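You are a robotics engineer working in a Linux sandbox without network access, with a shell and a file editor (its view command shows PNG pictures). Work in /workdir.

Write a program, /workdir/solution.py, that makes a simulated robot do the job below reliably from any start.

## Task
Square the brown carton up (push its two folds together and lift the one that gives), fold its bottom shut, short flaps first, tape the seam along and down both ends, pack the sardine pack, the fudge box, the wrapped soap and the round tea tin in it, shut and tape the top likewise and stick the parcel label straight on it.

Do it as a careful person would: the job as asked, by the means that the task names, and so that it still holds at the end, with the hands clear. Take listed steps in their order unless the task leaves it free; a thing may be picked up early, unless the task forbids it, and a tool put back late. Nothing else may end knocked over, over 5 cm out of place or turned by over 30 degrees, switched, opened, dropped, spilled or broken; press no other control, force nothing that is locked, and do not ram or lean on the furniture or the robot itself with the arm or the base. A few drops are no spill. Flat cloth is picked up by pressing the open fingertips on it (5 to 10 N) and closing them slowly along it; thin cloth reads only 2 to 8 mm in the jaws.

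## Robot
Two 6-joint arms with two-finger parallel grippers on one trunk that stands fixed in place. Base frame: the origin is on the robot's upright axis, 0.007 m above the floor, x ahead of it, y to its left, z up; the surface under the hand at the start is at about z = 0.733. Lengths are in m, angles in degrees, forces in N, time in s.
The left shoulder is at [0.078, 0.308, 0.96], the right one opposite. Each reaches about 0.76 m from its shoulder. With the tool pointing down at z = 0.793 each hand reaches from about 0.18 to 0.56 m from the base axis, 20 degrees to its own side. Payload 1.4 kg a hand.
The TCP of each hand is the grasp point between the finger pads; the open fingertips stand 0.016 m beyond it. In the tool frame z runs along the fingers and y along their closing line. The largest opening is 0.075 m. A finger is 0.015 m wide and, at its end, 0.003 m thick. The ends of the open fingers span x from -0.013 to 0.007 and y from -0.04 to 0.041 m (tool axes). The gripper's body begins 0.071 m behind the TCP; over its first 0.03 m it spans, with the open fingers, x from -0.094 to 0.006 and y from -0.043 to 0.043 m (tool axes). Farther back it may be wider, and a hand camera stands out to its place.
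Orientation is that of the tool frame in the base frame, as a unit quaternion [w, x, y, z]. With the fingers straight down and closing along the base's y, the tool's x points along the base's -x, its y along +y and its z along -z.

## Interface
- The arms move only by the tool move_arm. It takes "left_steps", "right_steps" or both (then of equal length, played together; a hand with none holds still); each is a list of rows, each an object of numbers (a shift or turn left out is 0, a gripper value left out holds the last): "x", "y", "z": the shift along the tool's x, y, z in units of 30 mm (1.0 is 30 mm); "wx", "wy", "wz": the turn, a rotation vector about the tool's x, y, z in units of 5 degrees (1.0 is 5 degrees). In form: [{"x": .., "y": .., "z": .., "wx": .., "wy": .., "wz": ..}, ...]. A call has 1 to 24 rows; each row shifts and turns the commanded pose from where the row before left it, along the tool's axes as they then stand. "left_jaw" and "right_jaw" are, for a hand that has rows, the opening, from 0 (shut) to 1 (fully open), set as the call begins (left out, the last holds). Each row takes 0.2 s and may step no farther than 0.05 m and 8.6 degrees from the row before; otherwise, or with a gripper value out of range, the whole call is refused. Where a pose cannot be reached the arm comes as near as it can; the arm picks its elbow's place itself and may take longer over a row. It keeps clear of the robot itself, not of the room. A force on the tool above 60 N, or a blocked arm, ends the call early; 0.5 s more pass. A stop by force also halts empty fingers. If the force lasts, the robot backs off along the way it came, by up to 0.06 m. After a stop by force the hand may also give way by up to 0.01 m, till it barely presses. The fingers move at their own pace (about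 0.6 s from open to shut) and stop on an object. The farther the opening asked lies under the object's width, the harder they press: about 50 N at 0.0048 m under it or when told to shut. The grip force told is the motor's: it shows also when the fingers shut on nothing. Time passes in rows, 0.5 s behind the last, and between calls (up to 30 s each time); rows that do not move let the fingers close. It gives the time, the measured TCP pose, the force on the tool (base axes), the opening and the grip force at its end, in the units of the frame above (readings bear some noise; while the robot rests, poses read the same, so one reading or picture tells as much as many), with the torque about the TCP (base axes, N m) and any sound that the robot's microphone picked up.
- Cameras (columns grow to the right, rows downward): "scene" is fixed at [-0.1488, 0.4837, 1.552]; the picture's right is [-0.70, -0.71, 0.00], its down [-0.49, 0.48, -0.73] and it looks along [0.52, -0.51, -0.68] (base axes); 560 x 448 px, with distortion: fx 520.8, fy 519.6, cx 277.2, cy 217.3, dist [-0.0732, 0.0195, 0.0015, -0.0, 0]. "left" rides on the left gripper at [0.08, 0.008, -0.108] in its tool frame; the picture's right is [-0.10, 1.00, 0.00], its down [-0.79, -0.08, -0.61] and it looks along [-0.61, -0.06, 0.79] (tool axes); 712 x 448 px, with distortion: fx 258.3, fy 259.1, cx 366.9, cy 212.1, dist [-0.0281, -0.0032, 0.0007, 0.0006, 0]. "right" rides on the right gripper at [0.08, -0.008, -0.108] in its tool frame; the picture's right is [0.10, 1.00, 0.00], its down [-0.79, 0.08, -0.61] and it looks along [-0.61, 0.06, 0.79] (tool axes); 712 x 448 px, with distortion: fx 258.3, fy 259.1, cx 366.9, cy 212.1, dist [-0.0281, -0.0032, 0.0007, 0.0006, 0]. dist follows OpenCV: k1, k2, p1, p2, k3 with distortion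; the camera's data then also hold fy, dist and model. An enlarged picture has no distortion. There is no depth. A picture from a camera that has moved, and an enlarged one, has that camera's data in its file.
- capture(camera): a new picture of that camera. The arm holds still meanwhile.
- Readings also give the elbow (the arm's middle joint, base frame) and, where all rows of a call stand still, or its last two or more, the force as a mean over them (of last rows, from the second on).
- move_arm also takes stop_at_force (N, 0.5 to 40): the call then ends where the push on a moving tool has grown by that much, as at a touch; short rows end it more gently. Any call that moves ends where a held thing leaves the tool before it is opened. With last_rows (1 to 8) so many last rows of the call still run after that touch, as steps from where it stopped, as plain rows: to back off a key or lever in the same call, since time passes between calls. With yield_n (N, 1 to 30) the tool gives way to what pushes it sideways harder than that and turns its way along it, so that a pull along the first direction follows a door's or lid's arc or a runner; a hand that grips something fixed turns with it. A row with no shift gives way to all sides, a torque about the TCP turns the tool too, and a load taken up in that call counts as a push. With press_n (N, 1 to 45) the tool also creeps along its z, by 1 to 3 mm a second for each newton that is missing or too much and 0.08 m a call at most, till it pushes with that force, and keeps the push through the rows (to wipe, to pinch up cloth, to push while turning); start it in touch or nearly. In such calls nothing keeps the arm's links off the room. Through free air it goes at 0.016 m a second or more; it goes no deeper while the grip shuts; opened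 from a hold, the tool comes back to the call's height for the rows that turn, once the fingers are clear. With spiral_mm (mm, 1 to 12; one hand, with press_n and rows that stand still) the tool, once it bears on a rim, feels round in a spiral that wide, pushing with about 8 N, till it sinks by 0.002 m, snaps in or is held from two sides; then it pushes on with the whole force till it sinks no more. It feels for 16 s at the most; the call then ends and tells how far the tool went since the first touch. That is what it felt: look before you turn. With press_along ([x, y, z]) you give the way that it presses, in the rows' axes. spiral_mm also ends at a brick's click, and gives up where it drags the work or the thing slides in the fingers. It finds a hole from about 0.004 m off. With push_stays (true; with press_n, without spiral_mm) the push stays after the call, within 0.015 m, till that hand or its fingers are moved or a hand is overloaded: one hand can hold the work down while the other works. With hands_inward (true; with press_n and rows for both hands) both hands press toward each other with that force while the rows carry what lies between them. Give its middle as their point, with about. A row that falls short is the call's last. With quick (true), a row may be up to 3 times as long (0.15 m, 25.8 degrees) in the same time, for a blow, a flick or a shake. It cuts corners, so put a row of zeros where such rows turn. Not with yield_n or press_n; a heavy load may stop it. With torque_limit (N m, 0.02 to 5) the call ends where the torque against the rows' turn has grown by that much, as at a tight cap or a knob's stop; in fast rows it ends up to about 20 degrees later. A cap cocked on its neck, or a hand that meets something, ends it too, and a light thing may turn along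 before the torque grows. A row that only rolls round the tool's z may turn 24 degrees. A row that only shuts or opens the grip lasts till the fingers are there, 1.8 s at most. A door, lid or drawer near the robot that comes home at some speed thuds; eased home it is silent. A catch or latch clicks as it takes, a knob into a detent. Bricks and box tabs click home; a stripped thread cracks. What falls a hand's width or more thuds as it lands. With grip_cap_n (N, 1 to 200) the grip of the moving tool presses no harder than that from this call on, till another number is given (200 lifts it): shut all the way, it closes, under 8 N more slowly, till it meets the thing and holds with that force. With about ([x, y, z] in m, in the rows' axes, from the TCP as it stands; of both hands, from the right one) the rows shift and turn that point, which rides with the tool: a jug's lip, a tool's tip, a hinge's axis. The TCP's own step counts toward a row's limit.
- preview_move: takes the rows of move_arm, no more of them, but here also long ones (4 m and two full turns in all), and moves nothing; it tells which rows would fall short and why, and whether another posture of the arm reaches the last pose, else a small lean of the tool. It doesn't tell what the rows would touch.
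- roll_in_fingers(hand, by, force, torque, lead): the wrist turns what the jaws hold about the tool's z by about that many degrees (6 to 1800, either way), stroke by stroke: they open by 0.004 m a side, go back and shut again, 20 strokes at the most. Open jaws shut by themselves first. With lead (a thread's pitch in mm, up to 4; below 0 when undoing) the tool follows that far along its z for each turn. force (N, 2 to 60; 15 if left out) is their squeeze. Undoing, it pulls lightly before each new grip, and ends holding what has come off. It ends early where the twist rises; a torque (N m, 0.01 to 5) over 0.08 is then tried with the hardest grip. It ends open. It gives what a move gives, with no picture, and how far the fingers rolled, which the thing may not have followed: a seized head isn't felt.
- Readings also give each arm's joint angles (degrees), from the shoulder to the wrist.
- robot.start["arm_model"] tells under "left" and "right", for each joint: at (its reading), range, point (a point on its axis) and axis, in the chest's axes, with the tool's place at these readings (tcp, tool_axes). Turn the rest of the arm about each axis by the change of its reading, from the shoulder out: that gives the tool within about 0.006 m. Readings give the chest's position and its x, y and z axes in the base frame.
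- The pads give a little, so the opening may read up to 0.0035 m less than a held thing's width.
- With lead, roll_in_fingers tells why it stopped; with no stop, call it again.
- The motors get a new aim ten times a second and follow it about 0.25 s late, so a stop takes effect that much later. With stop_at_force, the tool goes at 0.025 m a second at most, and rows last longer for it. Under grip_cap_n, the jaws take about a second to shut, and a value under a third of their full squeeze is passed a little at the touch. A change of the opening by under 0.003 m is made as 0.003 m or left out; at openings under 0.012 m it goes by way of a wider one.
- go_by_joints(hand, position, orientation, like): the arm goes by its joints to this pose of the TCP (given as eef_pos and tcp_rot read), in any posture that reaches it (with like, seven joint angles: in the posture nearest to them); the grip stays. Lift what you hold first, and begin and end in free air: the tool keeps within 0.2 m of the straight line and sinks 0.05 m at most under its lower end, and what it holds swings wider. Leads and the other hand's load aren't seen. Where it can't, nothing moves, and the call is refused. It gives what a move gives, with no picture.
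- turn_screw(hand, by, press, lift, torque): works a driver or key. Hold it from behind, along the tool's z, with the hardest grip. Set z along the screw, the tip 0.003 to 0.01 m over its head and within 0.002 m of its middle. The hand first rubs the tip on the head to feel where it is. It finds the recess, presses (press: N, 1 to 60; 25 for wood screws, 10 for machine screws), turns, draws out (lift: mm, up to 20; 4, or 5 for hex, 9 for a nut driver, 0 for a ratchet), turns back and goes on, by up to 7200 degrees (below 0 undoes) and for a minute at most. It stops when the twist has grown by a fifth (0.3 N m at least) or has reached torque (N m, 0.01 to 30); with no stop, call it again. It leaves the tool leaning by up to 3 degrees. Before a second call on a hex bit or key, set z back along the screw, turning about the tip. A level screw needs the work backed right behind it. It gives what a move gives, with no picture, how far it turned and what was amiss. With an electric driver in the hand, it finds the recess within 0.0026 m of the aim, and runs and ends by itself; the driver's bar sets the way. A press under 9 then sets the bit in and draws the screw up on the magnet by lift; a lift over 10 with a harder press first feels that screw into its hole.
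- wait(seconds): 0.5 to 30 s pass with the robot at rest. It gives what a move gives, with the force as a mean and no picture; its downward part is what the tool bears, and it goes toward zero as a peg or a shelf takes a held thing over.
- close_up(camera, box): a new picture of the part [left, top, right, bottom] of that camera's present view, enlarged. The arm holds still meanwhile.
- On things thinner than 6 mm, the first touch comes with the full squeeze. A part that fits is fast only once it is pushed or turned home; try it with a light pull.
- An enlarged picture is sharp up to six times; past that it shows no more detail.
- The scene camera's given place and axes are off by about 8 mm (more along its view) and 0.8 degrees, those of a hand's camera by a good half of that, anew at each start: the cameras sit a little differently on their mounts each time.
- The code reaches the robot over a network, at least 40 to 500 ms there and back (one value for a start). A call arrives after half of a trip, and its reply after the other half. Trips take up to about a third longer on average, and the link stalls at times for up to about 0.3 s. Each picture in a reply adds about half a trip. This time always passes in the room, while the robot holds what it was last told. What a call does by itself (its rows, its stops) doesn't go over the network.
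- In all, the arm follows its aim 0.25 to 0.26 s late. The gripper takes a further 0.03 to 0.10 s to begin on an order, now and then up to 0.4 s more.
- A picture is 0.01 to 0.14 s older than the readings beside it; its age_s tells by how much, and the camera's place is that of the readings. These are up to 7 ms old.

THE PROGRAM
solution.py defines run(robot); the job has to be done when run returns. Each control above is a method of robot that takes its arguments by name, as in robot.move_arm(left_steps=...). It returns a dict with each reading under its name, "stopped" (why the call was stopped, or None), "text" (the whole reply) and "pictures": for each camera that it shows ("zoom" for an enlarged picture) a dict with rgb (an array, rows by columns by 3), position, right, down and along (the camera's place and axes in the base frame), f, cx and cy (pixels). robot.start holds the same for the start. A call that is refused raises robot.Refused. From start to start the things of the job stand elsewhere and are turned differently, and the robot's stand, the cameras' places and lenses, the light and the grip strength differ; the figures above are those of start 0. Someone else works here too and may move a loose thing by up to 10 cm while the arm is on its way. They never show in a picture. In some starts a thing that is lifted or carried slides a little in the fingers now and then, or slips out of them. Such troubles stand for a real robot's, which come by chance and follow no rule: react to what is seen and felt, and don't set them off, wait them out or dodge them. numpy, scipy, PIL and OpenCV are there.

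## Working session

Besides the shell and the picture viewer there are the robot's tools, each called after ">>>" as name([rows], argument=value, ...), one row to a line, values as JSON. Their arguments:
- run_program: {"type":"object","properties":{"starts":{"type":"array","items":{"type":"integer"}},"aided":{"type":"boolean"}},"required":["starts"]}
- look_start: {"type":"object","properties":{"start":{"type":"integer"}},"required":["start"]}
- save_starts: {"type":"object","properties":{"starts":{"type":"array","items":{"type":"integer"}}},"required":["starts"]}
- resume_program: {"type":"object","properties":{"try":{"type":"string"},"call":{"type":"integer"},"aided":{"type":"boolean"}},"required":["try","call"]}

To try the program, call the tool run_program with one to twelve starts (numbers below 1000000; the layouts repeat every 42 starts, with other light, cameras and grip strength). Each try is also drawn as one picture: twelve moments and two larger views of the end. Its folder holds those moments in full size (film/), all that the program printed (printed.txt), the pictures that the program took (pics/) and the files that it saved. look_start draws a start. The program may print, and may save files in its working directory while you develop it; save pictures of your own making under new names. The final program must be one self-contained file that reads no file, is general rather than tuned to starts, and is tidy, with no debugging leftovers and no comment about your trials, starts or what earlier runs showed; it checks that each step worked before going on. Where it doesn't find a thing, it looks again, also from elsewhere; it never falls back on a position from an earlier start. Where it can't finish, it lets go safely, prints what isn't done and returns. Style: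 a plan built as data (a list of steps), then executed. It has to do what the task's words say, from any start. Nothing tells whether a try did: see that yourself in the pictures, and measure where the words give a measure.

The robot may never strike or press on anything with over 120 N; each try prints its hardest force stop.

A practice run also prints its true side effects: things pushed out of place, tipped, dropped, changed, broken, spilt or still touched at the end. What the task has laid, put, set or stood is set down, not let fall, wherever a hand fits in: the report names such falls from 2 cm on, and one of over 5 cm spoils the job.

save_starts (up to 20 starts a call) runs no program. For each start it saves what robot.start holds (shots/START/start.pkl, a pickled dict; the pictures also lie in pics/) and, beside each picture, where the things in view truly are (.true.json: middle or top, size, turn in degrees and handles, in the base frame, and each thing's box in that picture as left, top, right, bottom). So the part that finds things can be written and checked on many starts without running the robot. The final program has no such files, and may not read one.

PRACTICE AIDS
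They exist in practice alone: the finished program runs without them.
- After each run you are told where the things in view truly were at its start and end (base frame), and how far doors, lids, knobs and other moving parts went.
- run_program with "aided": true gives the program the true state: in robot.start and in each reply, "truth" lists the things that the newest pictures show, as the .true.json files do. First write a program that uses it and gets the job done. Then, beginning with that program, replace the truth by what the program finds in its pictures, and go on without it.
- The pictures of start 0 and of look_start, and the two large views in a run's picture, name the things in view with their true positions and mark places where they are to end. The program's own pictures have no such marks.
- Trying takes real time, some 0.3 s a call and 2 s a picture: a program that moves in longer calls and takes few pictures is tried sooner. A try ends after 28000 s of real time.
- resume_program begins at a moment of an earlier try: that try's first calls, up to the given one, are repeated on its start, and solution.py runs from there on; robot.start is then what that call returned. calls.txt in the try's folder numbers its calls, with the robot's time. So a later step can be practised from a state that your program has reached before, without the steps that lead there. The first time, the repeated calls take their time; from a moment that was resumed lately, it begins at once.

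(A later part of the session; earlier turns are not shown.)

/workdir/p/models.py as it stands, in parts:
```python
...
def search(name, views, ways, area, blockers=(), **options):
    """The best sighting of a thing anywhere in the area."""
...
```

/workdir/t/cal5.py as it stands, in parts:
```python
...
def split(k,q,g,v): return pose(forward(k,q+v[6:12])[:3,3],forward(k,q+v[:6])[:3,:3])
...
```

View /workdir/v/a.png

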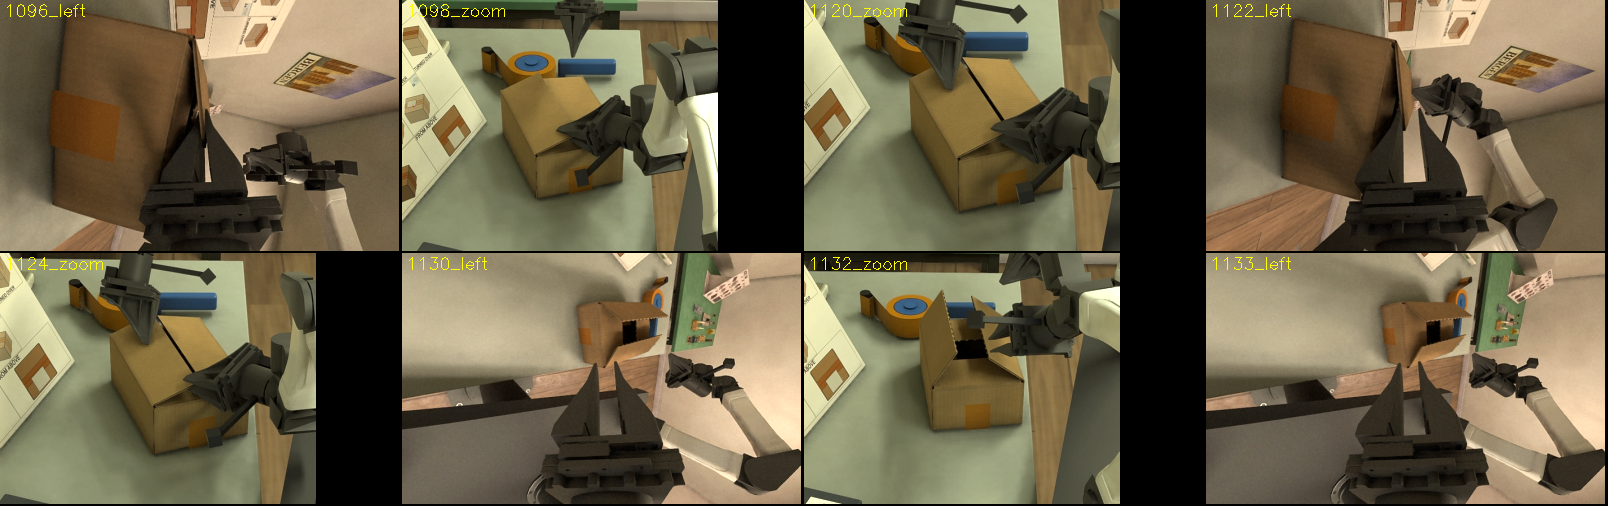

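```bash
cd /workdir; cat > x1.py <<'E'
import glob,re,numpy as np
n=0
for f in sorted(glob.glob('runs/1[23]?_start*/log.txt')):
    if int(f[5:8])<126: continue
    cur=None
    for l in open(f).read().split('\n'):
        if '   long' in l: head=l[:150]; pushes=0
        m=re.search(r'\(bent (.*) TRUE \[(\S+) (\S+) \S+\] yaw (\S+)',l)
        if m: cur=np.array(m.groups()[1:],float); pushes=0
        if ' push ' in l and cur is not None: pushes+=1
        m=re.search(r'\(9\d\) TRUE \[(\S+) (\S+) \S+\] yaw (\S+).*(top.*)',l)
        if m and cur is not None:
            d=np.array(m.groups()[:3],float)-cur; n+=1; cur=None
            if np.hypot(*d[:2])>9 or pushes>4: print(f[5:-8],head[:110],d,pushes,m.group(4))
print(n)
E
python3 x1.py | cut -c1-230; sed -n 1,149p p/closer.py
```

```text
127_start31 953    long (front top) ((l 1.4)) [-26.   5.   2.] 2 top [90 53 90 88] bot [90 90 90 90]
127_start34 1078    long (front top) ((l 1.8)) [-14.   2.   3.] 3 top [90 56 90 89] bot [90 90 90 90]
127_start35 1419    long (back top) ((l 1.8)) [14.  7.  2.] 2 top [90 90 90 62] bot [90 90 90 90]
127_start38 381    long (back bottom) ((left 2.54 margin 25 lack [0 0 0 0.1 0.6 0] q [-37 22 -4 5 -25 9]) (right 6.91 marg [-3. -1.  0.] 6 top [1 1 0 2] bot [90 90 90 -2]
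127_start38 423    long (front bottom) ((l 1.5)) [ 3. 10. -2.] 2 top [1 0 0 0] bot [90 53 90 90]
127_start38 1035    long (front top) ((l 1.8)) [-13.   6.   2.] 2 top [90 53 90 90] bot [90 90 90 90]
127_start39 1177    long (front top) ((l 1.7)) [-36.  10.   5.] 6 top [89 79 89 74] bot [90 90 90 90]
127_start40 1075    long (back top) ((l 1.4)) [0. 1. 0.] 6 top [90 86 90 56] bot [90 90 90 90]
128_start43 941    long (front top) ((l 1.5)) [-10.  -3.   6.] 2 top [90 53 90 90] bot [90 90 90 90]
128_start45 1222    long (back top) ((l 1.4)) [ 4.  7. -2.] 5 top [90 87 90 61] bot [90 90 90 90]
128_start63 1596    long (front top) ((left 4.11 margin 13 lack [0 0 0 0.6 0.8 0.8] q [-39 20 13 -0 -21 11]) (right 2.73 m [-39.  46.   6.] 6 top [95 -3 89 84] bot [90 90 90 90]
128_start63 1644    long (back top) ((left 2.62 margin 23 lack [0 0 0 0 0.6 0] q [-79 15 13 16 24 -7])) [ 3. 10. -4.] 2 top [90 90 90 53] bot [90 90 90 90]
128_start64 958    long (front top) ((l 1.9)) [-22.   9.   1.] 2 top [90 53 90 89] bot [90 90 90 90]
128_start65 1038    long (front top) ((l 1.6)) [-15.   3.   6.] 2 top [90 58 90 90] bot [90 90 90 90]
128_start69 352    long (back bottom) ((left 2.58 margin 26 lack [0 0 0 0.1 0.6 0] q [-38 7 15 0 -22 5]) (right 4 margin 3 [-5. -8.  2.] 2 top [1 1 -0 -0] bot [90 90 90 -1]
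129_start108 700    long (back bottom) ((left 6.79 margin 32 lack [0 0 0 0 1 1.2] q [-55 14 9 -2 -4 -0])) [-39.   2.  -6.] 6 top [1 -1 0 2] bot [89 63 89 74]
129_start110 463    long (front bottom) ((l 1.2)) [ 8.  5. -2.] 2 top [0 1 -0 -0] bot [90 53 90 87]
129_start110 1175    long (front top) ((l 1.5)) [-33.   8.  -1.] 3 top [90 53 90 90] bot [90 90 90 90]
129_start42 395    long (front bottom) ((l 1.2)) [9. 3. 0.] 3 top [1 1 -0 3] bot [90 70 90 90]
129_start42 1177    long (front top) ((l 1.9)) [-19.   3.   3.] 2 top [90 53 90 90] bot [90 90 90 90]
129_start44 453    long (back bottom) ((l 1.5)) [-12.   0.   4.] 2 top [1 0 -0 -0] bot [90 90 90 57]
129_start44 1367    long (back top) ((l 1.8)) [6. 3. 2.] 5 top [89 83 90 54] bot [90 90 90 90]
129_start48 1118    long (back top) ((l 1.6)) [1. 2. 0.] 5 top [90 90 90 59] bot [90 90 90 90]
130_start51 359    long (front bottom) ((l 1.2)) [ 8.  5. -3.] 2 top [0 1 -0 -0] bot [90 53 90 90]
130_start51 1094    long (front top) ((l 1.7)) [-26.   4.   2.] 2 top [90 53 90 90] bot [90 90 90 90]
130_start52 476    long (back bottom) ((l 1.7)) [-13.   1.   6.] 2 top [1 1 -0 -1] bot [90 90 90 57]
130_start52 1155    long (back top) ((l 1.8)) [ 2. 10. -4.] 3 top [90 88 90 55] bot [90 90 90 90]
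130_start53 294    long (back bottom) ((l 2.5) (right 4.02 margin 2 lack [0 0.7 0 0.7] q [2 27 -13 84 44 73])) [-7. -7.  0.] 2 top [1 2 -0 0] bot [90 90 90 -1]
130_start53 1059    long (front top) ((l 1.8)) [-72.   5. -13.] 2 top [88 65 88 50] bot [90 90 90 90]
130_start54 358    long (front bottom) ((l 1.2)) [ 4. 10. -4.] 2 top [0 1 -0 -0] bot [90 53 90 90]
130_start54 978    long (back top) ((l 1.4)) [12.  6.  3.] 2 top [90 87 90 58] bot [90 90 90 90]
130_start58 1067    long (front top) ((l 1.5)) [-11.   2.   2.] 2 top [90 53 90 90] bot [90 90 90 90]
130_start59 378    long (front bottom) ((l 1.2)) [ 5. 10. -4.] 2 top [1 0 -0 -0] bot [90 53 90 90]
130_start70 974    long (back top) ((l 1.6)) [1. 1. 0.] 5 top [89 86 90 56] bot [90 90 90 90]
130_start85 396    long (front bottom) ((l 1.3)) [ 6. 17. -4.] 2 top [-0 0 -0 -2] bot [90 53 90 90]
130_start85 1077    long (front top) ((l 1.4)) [-13.   4.   4.] 2 top [90 53 90 90] bot [90 90 90 90]
130_start87 1040    long (back top) ((l 1.8)) [7. 3. 1.] 6 top [90 89 90 63] bot [90 90 90 90]
131_start102 1161    long (front top) ((l 1.4)) [-9.  4.  3.] 2 top [90 54 90 88] bot [90 90 90 90]
131_start103 382    long (back bottom) ((left 2.51 margin 20 lack [0 0 0 0.1 0.5 0] q [-33 7 16 1 -29 8]) (right 2.63 margi [-6. -7.  2.] 2 top [1 1 -0 0] bot [90 90 90 -1]
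131_start103 421    long (front bottom) ((l 1.4)) [-3. 13.  7.] 2 top [1 1 -0 0] bot [90 58 90 88]
131_start103 1077    long (front top) ((l 1.3)) [-30.   8.   0.] 2 top [90 53 90 87] bot [90 90 90 90]
131_start114 402    long (back bottom) ((left 2.86 margin 20 lack [0 0 0 0.2 0.6 0] q [-32 25 -5 6 -37 13]) (right 3.31 mar [1. 0. 0.] 6 top [0 1 -0 3] bot [90 90 90 1]
131_start114 447    long (front bottom) ((l 1.3)) [9. 1. 0.] 6 top [0 0 -0 -1] bot [90 55 90 88]
131_start114 1065    long (front top) ((l 1.5)) [-17.   3.   8.] 4 top [90 53 90 90] bot [90 90 90 90]
131_start152 396    long (front bottom) ((l 1.3)) [ 8.  6. -2.] 2 top [1 1 0 -0] bot [90 54 90 89]
131_start57 1177    long (back top) ((l 1.6)) [2. 2. 0.] 5 top [90 88 90 56] bot [90 90 90 90]
131_start90 1083    long (front top) ((l 1.4)) [-11.   2.   2.] 2 top [90 56 90 88] bot [90 90 90 90]
131_start98 1040    long (front top) ((l 1.4)) [-42.  13.   1.] 6 top [89 76 89 72] bot [90 90 90 90]
131_start98 1171    long (front top) ((l 1.4)) [-74.  10. -13.] 2 top [88 65 88 49] bot [90 90 90 90]
199
from former import *

# ---------------------------------------------------------------- folding the flaps shut

# What it usually takes at a fingertip to fold a flap, and the most that is tried.
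SHORT_FORCES, LONG_FORCES = (3.5, 9), (6.5, 14)

# A long flap keeps the short ones down when it is half shut. Two that are no more than ajar can be pressed shut with one open hand.
HALF_SHUT, AJAR = 50, 40

# The middle of the fingers' slanting backs, in the tool frame.
BACKS = np.array([-0.048, 0, -0.0235])


def spring_back(most):
    """The angle at which a flap comes to rest after it was folded this far."""
    return 0.66 * (most - 12)


def seam_frame(carton):
    """A level frame in the middle of the upper end's shut face, with x along the seam towards the robot's left."""
    along = unit(carton.pose[:3, 0] * [1, 1, 0])
    middle = np.mean([carton_plates(carton)[wall].pose[:3, 3] for wall in WALLS], 0) + (HEIGHT + CARD) / 2 * Z
    return pose(middle, axes(Z, along * np.sign(along @ [-0.5, 0.87, 0])))


def touching(plate, points, turns):
    """Tool poses with the shut tips at points on a plate, backed off till the hand just touches it; and by how far."""
    balls, poses = np.vstack(hand_parts(0)), tip_at(apply(plate.pose, points), turns)
    local = carry(inv(plate.pose) @ poses, balls)
    over = (np.abs(local[..., 0]) < plate.half[0] + 0.004) & (np.abs(local[..., 2]) < plate.half[2] + 0.006)
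    back = np.where(over, plate.half[1] + balls[:, 3] - local[..., 1], 0).max(-1)
    return pose(back[..., None] * plate.pose[:3, 1]) @ poses, back


class Closer(Former):
    """Folds an end of the carton shut."""

    def stroke(self, side, hinge, cartons, turns, spots, prefer, others, swept=()):
        """The best way for a hand to come to a flap and push it through the carton's states, while the other arm takes these postures.

        Of the turns, one is picked for the stroke's second half, and then another to begin with."""
        plates = [carton_plates(carton) for carton in cartons]
        flaps, solids, count = [P.pop(hinge) for P in plates], self.solids("carton"), len(cartons)
        plates[-1].update(enumerate(swept))

        def stages_for(numbers, runs, spots):
            poses, backs = zip(*[touching(flaps[n], spots, R) for n, R in zip(numbers, runs)])
            stages = [Stage(P, 0, solids, list(plates[n].values()), other=others[n]) for n, P in zip(numbers, poses)]
            return stages, (np.array(backs) ** 2).mean(0) / 0.015 ** 2

        stages, cost = stages_for(range(count // 2 + 1, count), [turns] * count, spots)
        best = self.choose(side, stages, prefer + cost).index
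        swing = logm(turns[best].T @ turns)
        near = np.flatnonzero((np.linalg.norm(swing, axis=1) < 1) & (spots == spots[best]).all(1))
        shares = np.clip(1.2 - 1.2 * np.arange(count) / (count // 2 + 1), 0, 1)
        stages, cost = stages_for(range(count), [turns[best] @ expm(share * swing[near]) for share in shares], spots[best])
        outward = flaps[0].pose[:3, 1]
        coming = [Stage(pose(0.03 * outward + 0.05 * Z) @ stages[0].poses, 0, solids + shape("carton", cartons[0]), other=others[0]),
                  stages[0]._replace(poses=pose(0.015 * outward) @ stages[0].poses)]
        return self.choose(side, coming + stages, 0.5 * (prefer[near] + prefer[best]) + cost + (swing[near] ** 2).sum(1))

    def short_strokes(self, carton, end, most):
        """The hands push the short flaps towards each other at their middles, which leaves the carton square and in place."""
        along, plates = seam_frame(carton)[:3, 0], carton_plates(carton)
        hinges = [(wall, end) for wall in sorted(SHORT, key=lambda wall: -plates[wall].pose[:3, 3] @ along)]
        cartons = [bent(carton, dict(zip(hinges, pair))) for pair in np.linspace([angle(carton, hinge) for hinge in hinges], most, 9)]
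        choices, others, spots = [], [None] * 9, np.tile((0.06 - FLAP / 2) * Z, (len(ANY_TURN), 1))
        for side, hinge in zip(SIDES, hinges):
            choices.append(self.stroke(side, hinge, cartons, ANY_TURN, spots, np.zeros(len(spots)), others))
            others = self.arms[side].inverse(choices[-1].poses[2:])[0]
        return hinges, cartons, choices

    def bridge(self, carton, hinge, others):
        """The right hand's way to hold both short flaps down with its fingers' slanting backs, while the left one bends a long flap."""
        S = seam_frame(carton)
        aside = -carton_plates(carton)[hinge[0]].pose[:3, 1]
        lean, twist, off = grid(range(-12, 13, 4), range(-20, 21, 4), (0.014, 0.02, 0.026, 0.032, 0.038)).T
        turns = S[:3, :3] @ rot(Z, 180 + twist) @ rot(X, lean) @ rot(Y, 225)
        down = pose(S[:3, 3] + off[:, None] * aside - 0.001 * Z - turns @ BACKS, turns)
        held = carton_plates(bent(carton, {hinge: HALF_SHUT}))
        stages = [Stage(P, 0, self.solids("carton"), [held[wall, hinge[1]] for wall in LONG], other=q) for q in others for P in (pose(0.1 * Z) @ down, down)]
        return self.choose("right", stages, (twist / 30) ** 2 + (lean / 25) ** 2)

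    def long_bend(self, carton, hinge, waiting=None):
        """How the left hand bends a long flap in its jaws, which doesn't shove the carton as a push would; and the carton then.

        The right hand holds the short flaps down, unless it is waiting in the given posture on the other long flap."""
        carton = bent(carton, {(wall, hinge[1]): 90 for wall in SHORT})
        cartons = [bent(carton, {hinge: a}) for a in (*np.linspace(angle(carton, hinge), HALF_SHUT, 3), HALF_SHUT + 21)]
        if flap_angles(carton, LONG, hinge[1]).max() > 20:
            pinch = self.pinch_for("left", hinge, cartons, [waiting] * 5, slip_out=True)
            return ([], carton) if angle(carton, hinge) > np.interp(pinch.cost, (FAIR, 1.7 * FAIR, DOABLE), (HALF_SHUT + 15, HALF_SHUT - 3, AJAR)) else ([pinch], cartons[-1])
        waiting = self.arms["right"].inverse(self.bridge(carton, hinge, [None]).poses[1])[0]
        pinch = self.pinch_for("left", hinge, cartons, [waiting] * 4, slip_out=True)
        return [pinch, self.bridge(carton, hinge, self.arms["left"].inverse(pinch.poses[[1, 3]])[0])], cartons[-1]

    def long_stroke(self, carton, hinge, other=None):
        """The right tip's way to shut a bent long flap, leaving room for the other one to follow; and the carton's states."""
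        cartons, along = [bent(carton, {hinge: a}) for a in np.linspace(angle(carton, hinge), 91, 3)], seam_frame(carton)[:3, 0]
        turns, off = np.tile(ANY_TURN, (3, 1, 1)), np.repeat([0.01, -0.015, -0.04], len(ANY_TURN))
        spots = np.outer(off * np.sign(carton_plates(carton)[hinge].pose[:3, 0] @ along), X) + (0.064 - FLAP / 2) * Z
        prefer, facing = 8 * np.maximum(0, 0.4 - turns[:, :, 2] @ along) ** 2 + ((off + 0.02) / 0.05) ** 2, (LONG[hinge[0] == LONG[0]], hinge[1])
        swept = [carton_plates(bent(carton, {facing: a}))[facing] for a in (35, 55, 75) if a > angle(carton, facing)]
        return self.stroke("right", hinge, cartons, turns, spots, prefer, [other, None, None], swept), cartons

    def long_cost(self, carton, hinges):
        """What it costs to fold the long flaps in this order. One that is bent already should come first.

        Else the far one should: folded last, it catches on the left hand, which drags an empty carton along."""
        drags = carton_plates(carton)[hinges[0][0]].pose[0, 1] < 0 and not self.packed
        cost, waiting = max(0, angle(carton, hinges[1]) - angle(carton, hinges[0]) - 5) / 2 + 4 * drags, None
        for hinge in hinges:
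            choices, carton = self.long_bend(carton, hinge, waiting)
            stroke, (*_, carton) = self.long_stroke(carton, hinge)
            cost, waiting = cost + sum(choice.cost for choice in choices + [stroke]), self.arms["right"].inverse(stroke.poses[-1])[0]
        return cost

    def push_flaps(self, hinges, cartons, ways):
        """Take the hands along their ways, a pose for each state of the carton, and push as hard as their flaps need.

        Short flaps wedge between the long ones if the carton isn't quite square; they square it when the push is taken off."""
        hinges, short = dict(zip(ways, hinges)), hinges[0][0] in SHORT
        force, most = SHORT_FORCES if short else LONG_FORCES
        for n, carton in enumerate(cartons[1:], 1):
            inward = {side: -carton_plates(carton)[hinge].pose[:3, 1] for side, hinge in hinges.items()}
            for _ in range(5):
                self.creep({side: way[n] for side, way in ways.items()}, 0.005, 2, 6, inward, speed=0.06, push={side: force * inward[side] for side in ways})
                behind = np.mean([self.lag(side) @ inward[side] for side in ways])
                log("     push", n, force, [(mm(self.lag(k)), self.effort(k).round()) for k in ways])  #D
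                force = np.clip(force + 200 * behind, 2, most)
                if short and behind > 0.004:
                    self.ease(*ways)
                if behind < (0.003 if carton is cartons[-1] else 0.008):
                    rest = {hinge: max(spring_back(angle(carton, hinge)), angle(self.carton, hinge)) for hinge in hinges.values()}
                    self.things["carton"] = bent(self.carton, rest)
                    break
            if n % 2 == (len(cartons) - 1) % 2:  #D
                self.shoot("scene", corners(shape("carton", carton)))  #D
                peek("truth", ([round(angle(carton, h)) for h in hinges.values()]))  #D
            if behind > 0.015:
                self.move({side: way[n::-1] for side, way in ways.items()})
                raise Failed("a flap does not give")

    def bend(self, hinge, most, rest):
        """Take a flap in the jaws, bend it to an angle, and let it go at the one that it springs back to."""
        carton = self.carton
        cartons = [bent(carton, {hinge: a}) for a in (*np.interp((0, 0.44, 0.74, 1), (0, 1), (angle(carton, hinge), most)), rest)]
        choice = cheapest(self.pinch_for(side, hinge, cartons) for side in SIDES)
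```

```bash
cd /workdir; ls; wc -l p/*.py; cat mk.sh; ls runs | tail -30; df -h /workdir | tail -1
```

```text
L.sh
bots.py
build.py
ck
ckbak
dev_solution.py
dry.py
e1.py
ends.py
g.sh
l.sh
mk.sh
ov.py
p
pic.py
pics
pv.py
runs
s.py
sh.py
shots
snap
solution.py
src
start0
sub.py
t
tile.py
top.py
v
x1.py
   142 p/arms.py
   271 p/closer.py
   436 p/former.py
   119 p/geometry.py
   158 p/gunner.py
   185 p/handler.py
    86 p/harness.py
   131 p/job.py
   128 p/labeller.py
   131 p/models.py
   188 p/mover.py
   100 p/packer.py
   216 p/planner.py
   242 p/rig.py
   251 p/sight.py
   143 p/survey.py
   149 p/taper.py
    19 p/trace_dev.py
   121 p/turner.py
  3216 total
#!/bin/bash
# mk.sh [stop index] [most failures] : write the dev stub as solution.py (modules are frozen in a snapshot so that p/ may be edited during a run)
S=/workdir/snap/$(date +%s); mkdir -p $S; cp /workdir/p/*.py $S
cat > /workdir/solution.py <<F
import os; os.environ['OPENBLAS_NUM_THREADS']='1'
import sys; sys.path.insert(0,'$S')
from job import *
import harness
def run(robot):
    harness.H.stop,harness.H.most=${1:-99},${2:-99}
    j,i=harness.begin(Job,robot)
    try: log('LEFT',[s.what for s in j.carry_out(PLAN)][:1])
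    except Exception: log('CRASH',harness.traceback.format_exc()[-900:])
F
130_start58
130_start59
130_start70
130_start72
130_start85
130_start87
131_start101
131_start102
131_start103
131_start114
131_start120
131_start150
131_start152
131_start57
131_start71
131_start89
131_start90
131_start98
132_start200
132_start201
132_start202
132_start203
132_start204
132_start205
132_start206
132_start207
132_start208
132_start209
132_start210
132_start211
/dev/vda        252G   11G   71G  13% /
```

```bash
cd /workdir; cat p/closer.py
```

```text
from former import *

# ---------------------------------------------------------------- folding the flaps shut

# What it usually takes at a fingertip to fold a flap, and the most that is tried.
SHORT_FORCES, LONG_FORCES = (3.5, 9), (6.5, 14)

# A long flap keeps the short ones down when it is half shut. Two that are no more than ajar can be pressed shut with one open hand.
HALF_SHUT, AJAR = 50, 40

# The middle of the fingers' slanting backs, in the tool frame.
BACKS = np.array([-0.048, 0, -0.0235])


def spring_back(most):
    """The angle at which a flap comes to rest after it was folded this far."""
    return 0.66 * (most - 12)


def seam_frame(carton):
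    """A level frame in the middle of the upper end's shut face, with x along the seam towards the robot's left."""
    along = unit(carton.pose[:3, 0] * [1, 1, 0])
    middle = np.mean([carton_plates(carton)[wall].pose[:3, 3] for wall in WALLS], 0) + (HEIGHT + CARD) / 2 * Z
    return pose(middle, axes(Z, along * np.sign(along @ [-0.5, 0.87, 0])))


def touching(plate, points, turns):
    """Tool poses with the shut tips at points on a plate, backed off till the hand just touches it; and by how far."""
    balls, poses = np.vstack(hand_parts(0)), tip_at(apply(plate.pose, points), turns)
    local = carry(inv(plate.pose) @ poses, balls)
    over = (np.abs(local[..., 0]) < plate.half[0] + 0.004) & (np.abs(local[..., 2]) < plate.half[2] + 0.006)
    back = np.where(over, plate.half[1] + balls[:, 3] - local[..., 1], 0).max(-1)
    return pose(back[..., None] * plate.pose[:3, 1]) @ poses, back


class Closer(Former):
    """Folds an end of the carton shut."""

    def stroke(self, side, hinge, cartons, turns, spots, prefer, others, swept=()):
        """The best way for a hand to come to a flap and push it through the carton's states, while the other arm takes these postures.

        Of the turns, one is picked for the stroke's second half, and then another to begin with."""
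        plates = [carton_plates(carton) for carton in cartons]
        flaps, solids, count = [P.pop(hinge) for P in plates], self.solids("carton"), len(cartons)
        plates[-1].update(enumerate(swept))

        def stages_for(numbers, runs, spots):
            poses, backs = zip(*[touching(flaps[n], spots, R) for n, R in zip(numbers, runs)])
            stages = [Stage(P, 0, solids, list(plates[n].values()), other=others[n]) for n, P in zip(numbers, poses)]
            return stages, (np.array(backs) ** 2).mean(0) / 0.015 ** 2

        stages, cost = stages_for(range(count // 2 + 1, count), [turns] * count, spots)
        best = self.choose(side, stages, prefer + cost).index
        swing = logm(turns[best].T @ turns)
        near = np.flatnonzero((np.linalg.norm(swing, axis=1) < 1) & (spots == spots[best]).all(1))
        shares = np.clip(1.2 - 1.2 * np.arange(count) / (count // 2 + 1), 0, 1)
        stages, cost = stages_for(range(count), [turns[best] @ expm(share * swing[near]) for share in shares], spots[best])
        outward = flaps[0].pose[:3, 1]
        coming = [Stage(pose(0.03 * outward + 0.05 * Z) @ stages[0].poses, 0, solids + shape("carton", cartons[0]), other=others[0]),
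                  stages[0]._replace(poses=pose(0.015 * outward) @ stages[0].poses)]
        return self.choose(side, coming + stages, 0.5 * (prefer[near] + prefer[best]) + cost + (swing[near] ** 2).sum(1))

    def short_strokes(self, carton, end, most):
        """The hands push the short flaps towards each other at their middles, which leaves the carton square and in place."""
        along, plates = seam_frame(carton)[:3, 0], carton_plates(carton)
        hinges = [(wall, end) for wall in sorted(SHORT, key=lambda wall: -plates[wall].pose[:3, 3] @ along)]
        cartons = [bent(carton, dict(zip(hinges, pair))) for pair in np.linspace([angle(carton, hinge) for hinge in hinges], most, 9)]
        choices, others, spots = [], [None] * 9, np.tile((0.06 - FLAP / 2) * Z, (len(ANY_TURN), 1))
        for side, hinge in zip(SIDES, hinges):
            choices.append(self.stroke(side, hinge, cartons, ANY_TURN, spots, np.zeros(len(spots)), others))
            others = self.arms[side].inverse(choices[-1].poses[2:])[0]
        return hinges, cartons, choices

    def bridge(self, carton, hinge, others):
        """The right hand's way to hold both short flaps down with its fingers' slanting backs, while the left one bends a long flap."""
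        S = seam_frame(carton)
        aside = -carton_plates(carton)[hinge[0]].pose[:3, 1]
        lean, twist, off = grid(range(-12, 13, 4), range(-20, 21, 4), (0.014, 0.02, 0.026, 0.032, 0.038)).T
        turns = S[:3, :3] @ rot(Z, 180 + twist) @ rot(X, lean) @ rot(Y, 225)
        down = pose(S[:3, 3] + off[:, None] * aside - 0.001 * Z - turns @ BACKS, turns)
        held = carton_plates(bent(carton, {hinge: HALF_SHUT}))
        stages = [Stage(P, 0, self.solids("carton"), [held[wall, hinge[1]] for wall in LONG], other=q) for q in others for P in (pose(0.1 * Z) @ down, down)]
        return self.choose("right", stages, (twist / 30) ** 2 + (lean / 25) ** 2)

    def long_bend(self, carton, hinge, waiting=None):
        """How the left hand bends a long flap in its jaws, which doesn't shove the carton as a push would; and the carton then.

        The right hand holds the short flaps down, unless it is waiting in the given posture on the other long flap."""
        carton = bent(carton, {(wall, hinge[1]): 90 for wall in SHORT})
        cartons = [bent(carton, {hinge: a}) for a in (*np.linspace(angle(carton, hinge), HALF_SHUT, 3), HALF_SHUT + 21)]
        if flap_angles(carton, LONG, hinge[1]).max() > 20:
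            pinch = self.pinch_for("left", hinge, cartons, [waiting] * 5, slip_out=True)
            return ([], carton) if angle(carton, hinge) > np.interp(pinch.cost, (FAIR, 1.7 * FAIR, DOABLE), (HALF_SHUT + 15, HALF_SHUT - 3, AJAR)) else ([pinch], cartons[-1])
        waiting = self.arms["right"].inverse(self.bridge(carton, hinge, [None]).poses[1])[0]
        pinch = self.pinch_for("left", hinge, cartons, [waiting] * 4, slip_out=True)
        return [pinch, self.bridge(carton, hinge, self.arms["left"].inverse(pinch.poses[[1, 3]])[0])], cartons[-1]

    def long_stroke(self, carton, hinge, other=None):
        """The right tip's way to shut a bent long flap, leaving room for the other one to follow; and the carton's states."""
        cartons, along = [bent(carton, {hinge: a}) for a in np.linspace(angle(carton, hinge), 91, 3)], seam_frame(carton)[:3, 0]
        turns, off = np.tile(ANY_TURN, (3, 1, 1)), np.repeat([0.01, -0.015, -0.04], len(ANY_TURN))
        spots = np.outer(off * np.sign(carton_plates(carton)[hinge].pose[:3, 0] @ along), X) + (0.064 - FLAP / 2) * Z
        prefer, facing = 8 * np.maximum(0, 0.4 - turns[:, :, 2] @ along) ** 2 + ((off + 0.02) / 0.05) ** 2, (LONG[hinge[0] == LONG[0]], hinge[1])
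        swept = [carton_plates(bent(carton, {facing: a}))[facing] for a in (35, 55, 75) if a > angle(carton, facing)]
        return self.stroke("right", hinge, cartons, turns, spots, prefer, [other, None, None], swept), cartons

    def long_cost(self, carton, hinges):
        """What it costs to fold the long flaps in this order. One that is bent already should come first.

        Else the far one should: folded last, it catches on the left hand, which drags an empty carton along."""
        drags = carton_plates(carton)[hinges[0][0]].pose[0, 1] < 0 and not self.packed
        cost, waiting = max(0, angle(carton, hinges[1]) - angle(carton, hinges[0]) - 5) / 2 + 4 * drags, None
        for hinge in hinges:
            choices, carton = self.long_bend(carton, hinge, waiting)
            stroke, (*_, carton) = self.long_stroke(carton, hinge)
            cost, waiting = cost + sum(choice.cost for choice in choices + [stroke]), self.arms["right"].inverse(stroke.poses[-1])[0]
        return cost

    def push_flaps(self, hinges, cartons, ways):
        """Take the hands along their ways, a pose for each state of the carton, and push as hard as their flaps need.

        Short flaps wedge between the long ones if the carton isn't quite square; they square it when the push is taken off."""
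        hinges, short = dict(zip(ways, hinges)), hinges[0][0] in SHORT
        force, most = SHORT_FORCES if short else LONG_FORCES
        for n, carton in enumerate(cartons[1:], 1):
            inward = {side: -carton_plates(carton)[hinge].pose[:3, 1] for side, hinge in hinges.items()}
            for _ in range(5):
                self.creep({side: way[n] for side, way in ways.items()}, 0.005, 2, 6, inward, speed=0.06, push={side: force * inward[side] for side in ways})
                behind = np.mean([self.lag(side) @ inward[side] for side in ways])
                log("     push", n, force, [(mm(self.lag(k)), self.effort(k).round()) for k in ways])  #D
                force = np.clip(force + 200 * behind, 2, most)
                if short and behind > 0.004:
                    self.ease(*ways)
                if behind < (0.003 if carton is cartons[-1] else 0.008):
                    rest = {hinge: max(spring_back(angle(carton, hinge)), angle(self.carton, hinge)) for hinge in hinges.values()}
                    self.things["carton"] = bent(self.carton, rest)
                    break
            if n % 2 == (len(cartons) - 1) % 2:  #D
                self.shoot("scene", corners(shape("carton", carton)))  #D
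                peek("truth", ([round(angle(carton, h)) for h in hinges.values()]))  #D
            if behind > 0.015:
                self.move({side: way[n::-1] for side, way in ways.items()})
                raise Failed("a flap does not give")

    def bend(self, hinge, most, rest):
        """Take a flap in the jaws, bend it to an angle, and let it go at the one that it springs back to."""
        carton = self.carton
        cartons = [bent(carton, {hinge: a}) for a in (*np.interp((0, 0.44, 0.74, 1), (0, 1), (angle(carton, hinge), most)), rest)]
        choice = cheapest(self.pinch_for(side, hinge, cartons) for side in SIDES)
        side = choice.side
        log("   bend", hinge, most, why(choice))  #D
        self.make_way(choice)
        self.pinch(carton, [choice])
        self.move({side: choice.poses[2]}, 0.07, push={side: -0.4 * Z})
        log("     bending", mm(self.lag(side)), self.effort(side).round(), mm(self.opening(side)))  #D
        if np.linalg.norm(self.lag(side)) > 0.03:
            self.move({side: choice.poses[1]}, 0.07)
            raise Failed("a flap is jammed")
        self.creep({side: choice.poses[3:5]}, 0.003, 2, 4, speed=0.07, push={side: -Z})
        self.wait(2)
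        self.shoot("scene")  #D
        peek("truth", (mm(self.lag(side)), self.effort(side).round()))  #D
        self.move({side: choice.poses[5]}, 0.07)
        self.things["carton"] = cartons[-1]
        self.let_go([choice])
        self.watch()

    def spread(self, walls, end, most):
        """Bend those of these flaps back that lean into the carton by more than so much."""
        for hinge in [(wall, end) for wall in walls] * 2:
            if angle(self.carton, hinge) > most:
                self.bend(hinge, -min(50, 22 + angle(self.carton, hinge)), -4)

    def crease_short(self, attempt, end):
        """Bend the short flaps in between the long ones, held in the jaws: a push on them would shove or flatten the carton."""
        bends = flap_angles(self.watch(), SHORT, end)
        if bends.min() < 22:
            self.spread(LONG, end, 5 if attempt else 8)
            if bends.max() < 15 and end == "bottom" and abs(angle(self.carton, "corner") - 90) > 7:
                self.square(attempt)
        for wall in SHORT:
            if angle(self.carton, (wall, end)) < 24:
                self.bend((wall, end), 57, 33)
        if flap_angles(self.carton, SHORT, end).min() < 22:
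            raise Failed("a short flap did not stay bent")

    def fold_short(self, attempt, end):
        """Fold the short flaps in, and on beyond shut, so that they spring back as little as may be."""
        carton = self.watch()
        if flap_angles(carton, SHORT, end).min() < 62:
            hinges, cartons, choices = self.short_strokes(carton, end, 132 if end == "bottom" else 116)
            log("   short", why(*choices))  #D
            self.come_to(choices)
            self.check_still(carton)
            self.move({c.side: c.poses[1] for c in choices})
            self.creep({c.side: c.poses[2] for c in choices}, 0.003, 2, 4, speed=0.06)
            self.push_flaps(hinges, cartons, {c.side: c.poses[2:] for c in choices})
            self.wait(2)
            back = [n for n, c in enumerate(cartons, 2) if angle(c, hinges[0]) > 90][::-1]
            self.move({c.side: [*c.poses[back], self.drawn_back(c.side, c.poses[back[-1]], 0.11)] for c in choices})
            self.step_back()
            if flap_angles(self.watch(), SHORT, end).min() < 60 - 3 * attempt:
                raise Failed("the short flaps sprang back too far")

    def let_rise(self, hinge):
        """Take the right tip off a long flap, along the way on which that springs back."""
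        rise = np.array([(0.002, 0.017), (0.009, 0.033), (0.02, 0.05)]) @ [carton_plates(self.carton)[hinge[0]].pose[:3, 1], Z]
        self.bias["right"] = np.zeros(6)
        self.move({"right": self.hand("right")}, rest=1)
        hand, swings = self.hand("right"), np.array([0, 0.04, 0.08])
        outward = np.outer(swings, unit(np.cross(hand[:3, 3] - SHOULDER["right"], Z)))
        stages = [Stage(tip_at(apply(hand, TIP) + up, expm(n * outward) @ hand[:3, :3]), 0, ()) for n, up in enumerate(rise, 1)]
        self.move({"right": self.choose("right", stages, 40 * swings, 0).poses}, 0.06)
        self.things["carton"] = bent(self.carton, {hinge: spring_back(90)})
        self.move({"right": self.drawn_back("right", self.hand("right"), 0.04)})

    def shut_long(self, hinge, held):
        """Fold a long flap, and leave the right tip on it. That tip may be holding the other one down at first."""
        carton = self.carton
        choices, after = self.long_bend(carton, hinge, held and self.joints("right"))
        log("   long", hinge, why(*choices))  #D
        if choices:
            pinch = choices[0]
            if choices[-1].cost > DOABLE + 2:
                raise Failed("the hands lack room at the long flaps")
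            if not held:
                self.make_way(pinch)
            self.pinch(carton, [pinch])
            for bridge in choices[1:]:
                self.come_to([bridge], most=np.inf)
                self.creep({"right": bridge.poses[1]}, 0.003, 3, 5, speed=0.07, push={"right": -2 * Z})
                self.creep({"left": pinch.poses[2:4]}, 0.004, 2, 5, speed=0.05, push={"left": -5 * Z})
                self.move({"right": bridge.poses[0]})
            self.creep({"left": pinch.poses[2 * len(choices):5]}, 0.004, 2, 5, speed=0.05, push={"left": -5 * Z})
            self.shoot("scene", corners(shape("carton", carton)))  #D
            peek("truth", ("bent", mm(self.opening("left")), mm(self.lag("left")), self.effort("left").round()))  #D
            self.things["carton"] = after
        try:
            if held:
                self.let_rise(held)
            if angle(self.watch(free=()), hinge) < angle(after, hinge) - 14:
                raise Failed("a long flap did not bend")
            stroke, cartons = self.long_stroke(self.carton, hinge, self.joints("left"))
            self.come_to([stroke])
        except Failed:
            # A bent flap clings to the jaws, which would drag the carton along as they leave.
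            if choices:
                self.move({"left": pinch.poses[3:1:-1]}, 0.05)
                self.things["carton"] = bent(self.carton, {hinge: AJAR})
            raise
        self.move({"right": stroke.poses[1]})
        self.creep({"right": stroke.poses[2]}, 0.003, 2, 4, speed=0.06)
        if choices:
            self.move({"right": stroke.poses[2]}, rest=1, push={"right": -7 * Z})
            self.release("left", LOOSE)
            self.move({"left": self.hand("left") @ inv(pinch.poses[-2]) @ pinch.poses[-1]})
        self.push_flaps([hinge], cartons, {"right": stroke.poses[2:]})
        self.move({"right": stroke.poses[-1]}, rest=4, push={"right": -9 * Z})
        self.things["carton"] = cartons[-1]._replace(pose=self.watch(cartons[-1], free=()).pose)

    def fold_long(self, attempt, end):
        """Fold the long flaps over the short ones."""
        carton = self.watch()
        if flap_angles(carton, LONG, end).min() < AJAR - min(attempt, 3):
            first, second = min(([(wall, end) for wall in walls] for walls in (LONG, LONG[::-1])), key=lambda hinges: self.long_cost(carton, hinges))
            self.shut_long(first, None)
            self.shut_long(second, first)
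            self.let_rise(second)
            self.step_back()
            if flap_angles(self.watch(), LONG, end).min() < AJAR:
                raise Failed("the long flaps sprang back too far")
```

```bash
cd /workdir; cat p/handler.py
```

```text
from survey import *

# ---------------------------------------------------------------- keeping track of the things, picking and placing

FAIR, DOABLE = 3.0, 9.0
GUN_WEIGHT = 5.0


def ground(T, table):
    """The level frame on the table under a pose, with x along its heading."""
    return pose([*T[:2, 3], table], rot(Z, heading(T[:3, 0])))


def lying(carton):
    return bool(abs(carton.pose[2, 2]) < 0.7)


def resting(carton, table):
    """The carton, let down or raised till it touches the table."""
    return carton._replace(pose=pose((table - corners(shape("carton", carton))[:, 2].min()) * Z) @ carton.pose)


def astray(name, one, other):
    """How far a thing in one state sticks out of where it is in the other."""
    first, second = (shape(name, thing) for thing in (one, other))
    points = np.concatenate([corners([s]) if s.sides == 4 else apply(s.pose, np.r_[np.eye(3), -np.eye(3)] * s.half) for s in first])
    return np.min([distance(points, solid) for solid in second], 0).max()


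def cheapest_of(first_costs, plan, most=120):
    """Make plans in the order of their first costs for as long as that may pay. Gives the least sum of costs and its plan."""
    best = np.inf, None
    for n in np.argsort(first_costs)[:most]:
        if first_costs[n] + 0.5 < best[0]:
            cost, made = plan(n)
            best = cheapest([best, (first_costs[n] + cost, made)])
    return best


class Handler(Surveyor):
    """Keeps track of the things, which may be moved meanwhile, and of what the hands hold."""

    def __init__(self, robot):
        super().__init__(robot)
        self.shut, self.packed = set(), {}

    @property
    def carton(self):
        return self.things["carton"]

    def find_near(self, name, views):
        """The best sighting of a loose thing where it was, or else round about."""
        thing, blockers = self.things[name], self.blockers(name)
        seen = refit(name, views, thing, blockers, form=np.full(len(thing.form), 0.02))
        if seen.score < SURE:
            area = np.repeat(thing.pose[:2, 3], 2) + [-0.16, 0.16, -0.16, 0.16]
            ways = [way._replace(form=thing.form) for way in stances(name, self.table)]
            seen = max(seen, search(name, views, ways, area, blockers, lift=0.003, form=np.full(len(thing.form), 0.02)), key=lambda s: s.score + 0.08 * (s is seen))
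        return seen

    def review(self):
        """Look over the bench, and note which of the loose things have been moved."""
        names = (self.things.keys() & self.home.keys()) - {"carton", "leaflet", *self.packed}
        views = self.look() if names else []
        for name in names:
            seen = self.find_near(name, views)
            if seen.score > SURE and astray(name, seen.thing, self.things[name]) > 0.012:
                peek("seen", self, name, views, seen)  #D
                self.things[name] = seen.thing

    def hold(self, side, name, thing, grip):
        """From now on the thing, given in the tool's frame, rides with the hand."""
        self.things.pop(name, None)
        weight, middle = (GUN_WEIGHT, apply(thing.pose, GUN_MIDDLE)) if name == "tape gun" else (0.8 * (name in GOODS), TIP)
        self.load[side] = Load(balls_round(shape(name, thing), pose()), weight, middle, TIP, name, thing, grip)

    def check_held(self, side):
        """See that the hand still has its thing, and how that sits in the jaws by now."""
        load, hand = self.load[side], self.hand(side)
        if self.opening(side) < 0.012:
            raise Failed(f"the {load.name} slipped out of the jaws")

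        def slid(v, frame=hand):
            return load.thing._replace(pose=frame @ nudge(v) @ load.thing.pose)

        views = self.look(around=corners(shape(load.name, slid(np.zeros(6)))))
        result = fit(views, lambda v: shape(load.name, slid(v)), np.zeros(6), [0.006, 0.002, 0.006, 0.02, 0.15, 0.02], self.blockers(load.name), 0.006)
        peek("fit", load.name, views, result.eyes, shape(load.name, slid(result.values)), result.match)  #D
        log("   held", load.name, result.match, result.count, mm(result.values[:3]), np.degrees(result.values[3:]).round(), peek("held", load.name, slid(result.values)))  #D
        if result.match > 0.4:
            self.hold(side, load.name, slid(result.values, pose()), load.grip @ inv(nudge(result.values)))

    def unload(self, side):
        load = self.load[side]
        if load.name:
            self.things[load.name] = load.thing._replace(pose=self.hand(side) @ load.thing.pose)
        self.load[side] = Load()

    def release(self, side, opening):
        """Let go, and open wider if the thing has turned and is wedged in the jaws."""
        self.unload(side)
        self.ease(side)
        for wider in (0, 0.007, 0.014):
            self.grip(side, opening + wider)
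            log("   released", mm(self.opening(side)), self.reply[side + "_gripper_force"]) if wider or self.reply[side + "_gripper_force"] > 0.8 else None  #D
            if self.reply[side + "_gripper_force"] < 1.5:
                break

    def make_way(self, choice, solids=()):
        """Take the other hand away if it is near where this one is to go, or where these solids will be."""
        other, Q = OTHER[choice.side], self.arms[choice.side].inverse(choice.poses)[0]
        passed = np.vstack([self.arms[choice.side].balls(Q, HAND_ENDS)[0].reshape(-1, 3), *[corners([solid]) for solid in solids]])
        if self.nearness(other, self.joints(other), passed) < 0.2:
            self.lookout(other, choice.poses[-1][:3, 3], 0.5, 0.42, passed)

    def fit_carton(self, views, guess, play):
        """Fit the carton, and try other angles for each flap that doesn't show clearly where it should."""
        options = dict(blockers=self.blockers("carton"), lift=0.002, tilt=1.0)
        seen = refit("carton", views, guess, form=play, **options)
        for n, hinge in enumerate(HINGES[1:], 1):
            if play[n] > 5 and seen.fit.proof[3 + n] < 28 and seen.score > SEEN:
                others = [refit("carton", views, bent(seen.thing, {hinge: a}), shift=0.003, twist=1, form=np.where(np.arange(9) == n, 15, 2),
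                                spans=(20, 8, 4), **options) for a in range(0, 97, 24)]
                seen = max([seen] + others, key=lambda s: s.fit.proof.sum() + 7 * (s is seen))
        return seen

    def watch(self, *guesses, free=SIDES):
        """Look at the carton, and take the best fit from these guesses of its state. The free hands may move to see more."""
        guesses = guesses or [self.carton]
        middle = guesses[0].pose[:3, 3]
        plays = [0.2 if end in self.shut else 4 * 2 ** (up * guesses[0].pose[2, 2]) for end, up in ENDS.items()]
        play = np.r_[1 if self.shut else 8, np.repeat(plays, 4)]
        for attempt in range(3):
            for side in free if attempt else ():
                self.lookout(side, middle, 0.3 + 0.12 * attempt, 0.3 - 0.1 * attempt)
            views = self.look(around=None if attempt else middle + 1.2 * (corners(shape("carton", guesses[0])) - middle))
            found = [self.fit_carton(views, guess, play) for guess in guesses]
            for guess in guesses if max(seen.score for seen in found) < 0.55 else ():
                way = guess._replace(pose=inv(ground(guess.pose, 0)) @ guess.pose)
                yaws = heading(guess.pose[:3, 0]) + np.arange(-80, 81, 10)
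                for place in likely_places(views, shape("carton", way), np.repeat(middle[:2], 2) + [-0.2, 0.2, -0.2, 0.2], yaws, 3):
                    found.append(self.fit_carton(views, way._replace(pose=place @ way.pose), play))
            seen = max(found, key=lambda s: s.score + 0.03 * (s is found[0]))
            peek("seen", self, "carton", views, seen)  #D
            if seen.score > 0.5 - 0.05 * attempt:
                self.things["carton"] = seen.thing
                return seen.thing
        raise Failed("the carton is not as it should be")

    def find_carton(self):
        """Find the carton, on whichever face it has come to rest and however far it is open."""
        stiff = flap_angles(self.carton, SHORT, "bottom").min() > 60
        ways = grid([90], (0, 90, 180, 270)) if stiff else grid((2, 25, 50, 75, 100), (90, 180))
        guesses = [bent(self.carton, {"corner": corner})._replace(pose=ground(self.carton.pose, 0) @ turn(X, roll)) for corner, roll in ways]
        return self.watch(*[resting(guess, self.table) for guess in [self.carton] + guesses])

    def check_still(self, carton, within=0.012):
        """With the hands about to touch it: see that the carton is where it was."""
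        far, turned = gap(self.watch(carton, free=()).pose, carton.pose)
        if far > within or turned > 5:
            raise Failed("the carton was moved")

    def step_back(self, *sides):
        """Take hands to where they see the carton; first one that is far over on the other's side."""
        middle = self.carton.pose[:3, 3]
        for side in sorted(sides or SIDES, key=lambda side: min(-0.1, SIGN[side] * (self.point(side) - middle)[1])):
            self.lookout(side, middle)

    def crowding(self, places, solids, others, room, overhang):
        """What it costs to move solids by each of these poses: for nearness to the others, to the trunk and to the rim of the free table."""
        balls = balls_round(solids, pose())
        centres = carry(places, balls)
        near = np.min([(distance(centres, solid) - balls[:, 3]).min(-1) for solid in others + TRUNK[:1]], 0)
        outward = unit(np.roll(self.free, -1, 0) - self.free)[:, ::-1] * [1, -1]
        beyond = (centres[..., :2] @ outward.T - (outward * self.free).sum(1)).max((-1, -2))
        return 6 * np.maximum(0, 1 - near / room) ** 2 + 20 * (near < 0) + 5 * (near < room / 4) + (np.maximum(0, beyond) / overhang) ** 2

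    def come_to(self, choices, openings=(0.0, 0.0), most=DOABLE):
        """Take each hand through free air to the first pose of its choice, and settle it there."""
        for choice in choices:
            if choice.cost > most:
                raise Failed(f"the {choice.side} hand lacks reach or room")
        for choice, opening in zip(choices, openings):
            self.go(choice.side, choice.poses[0], opening)
        self.creep({choice.side: choice.poses[0] for choice in choices}, tries=2)
```

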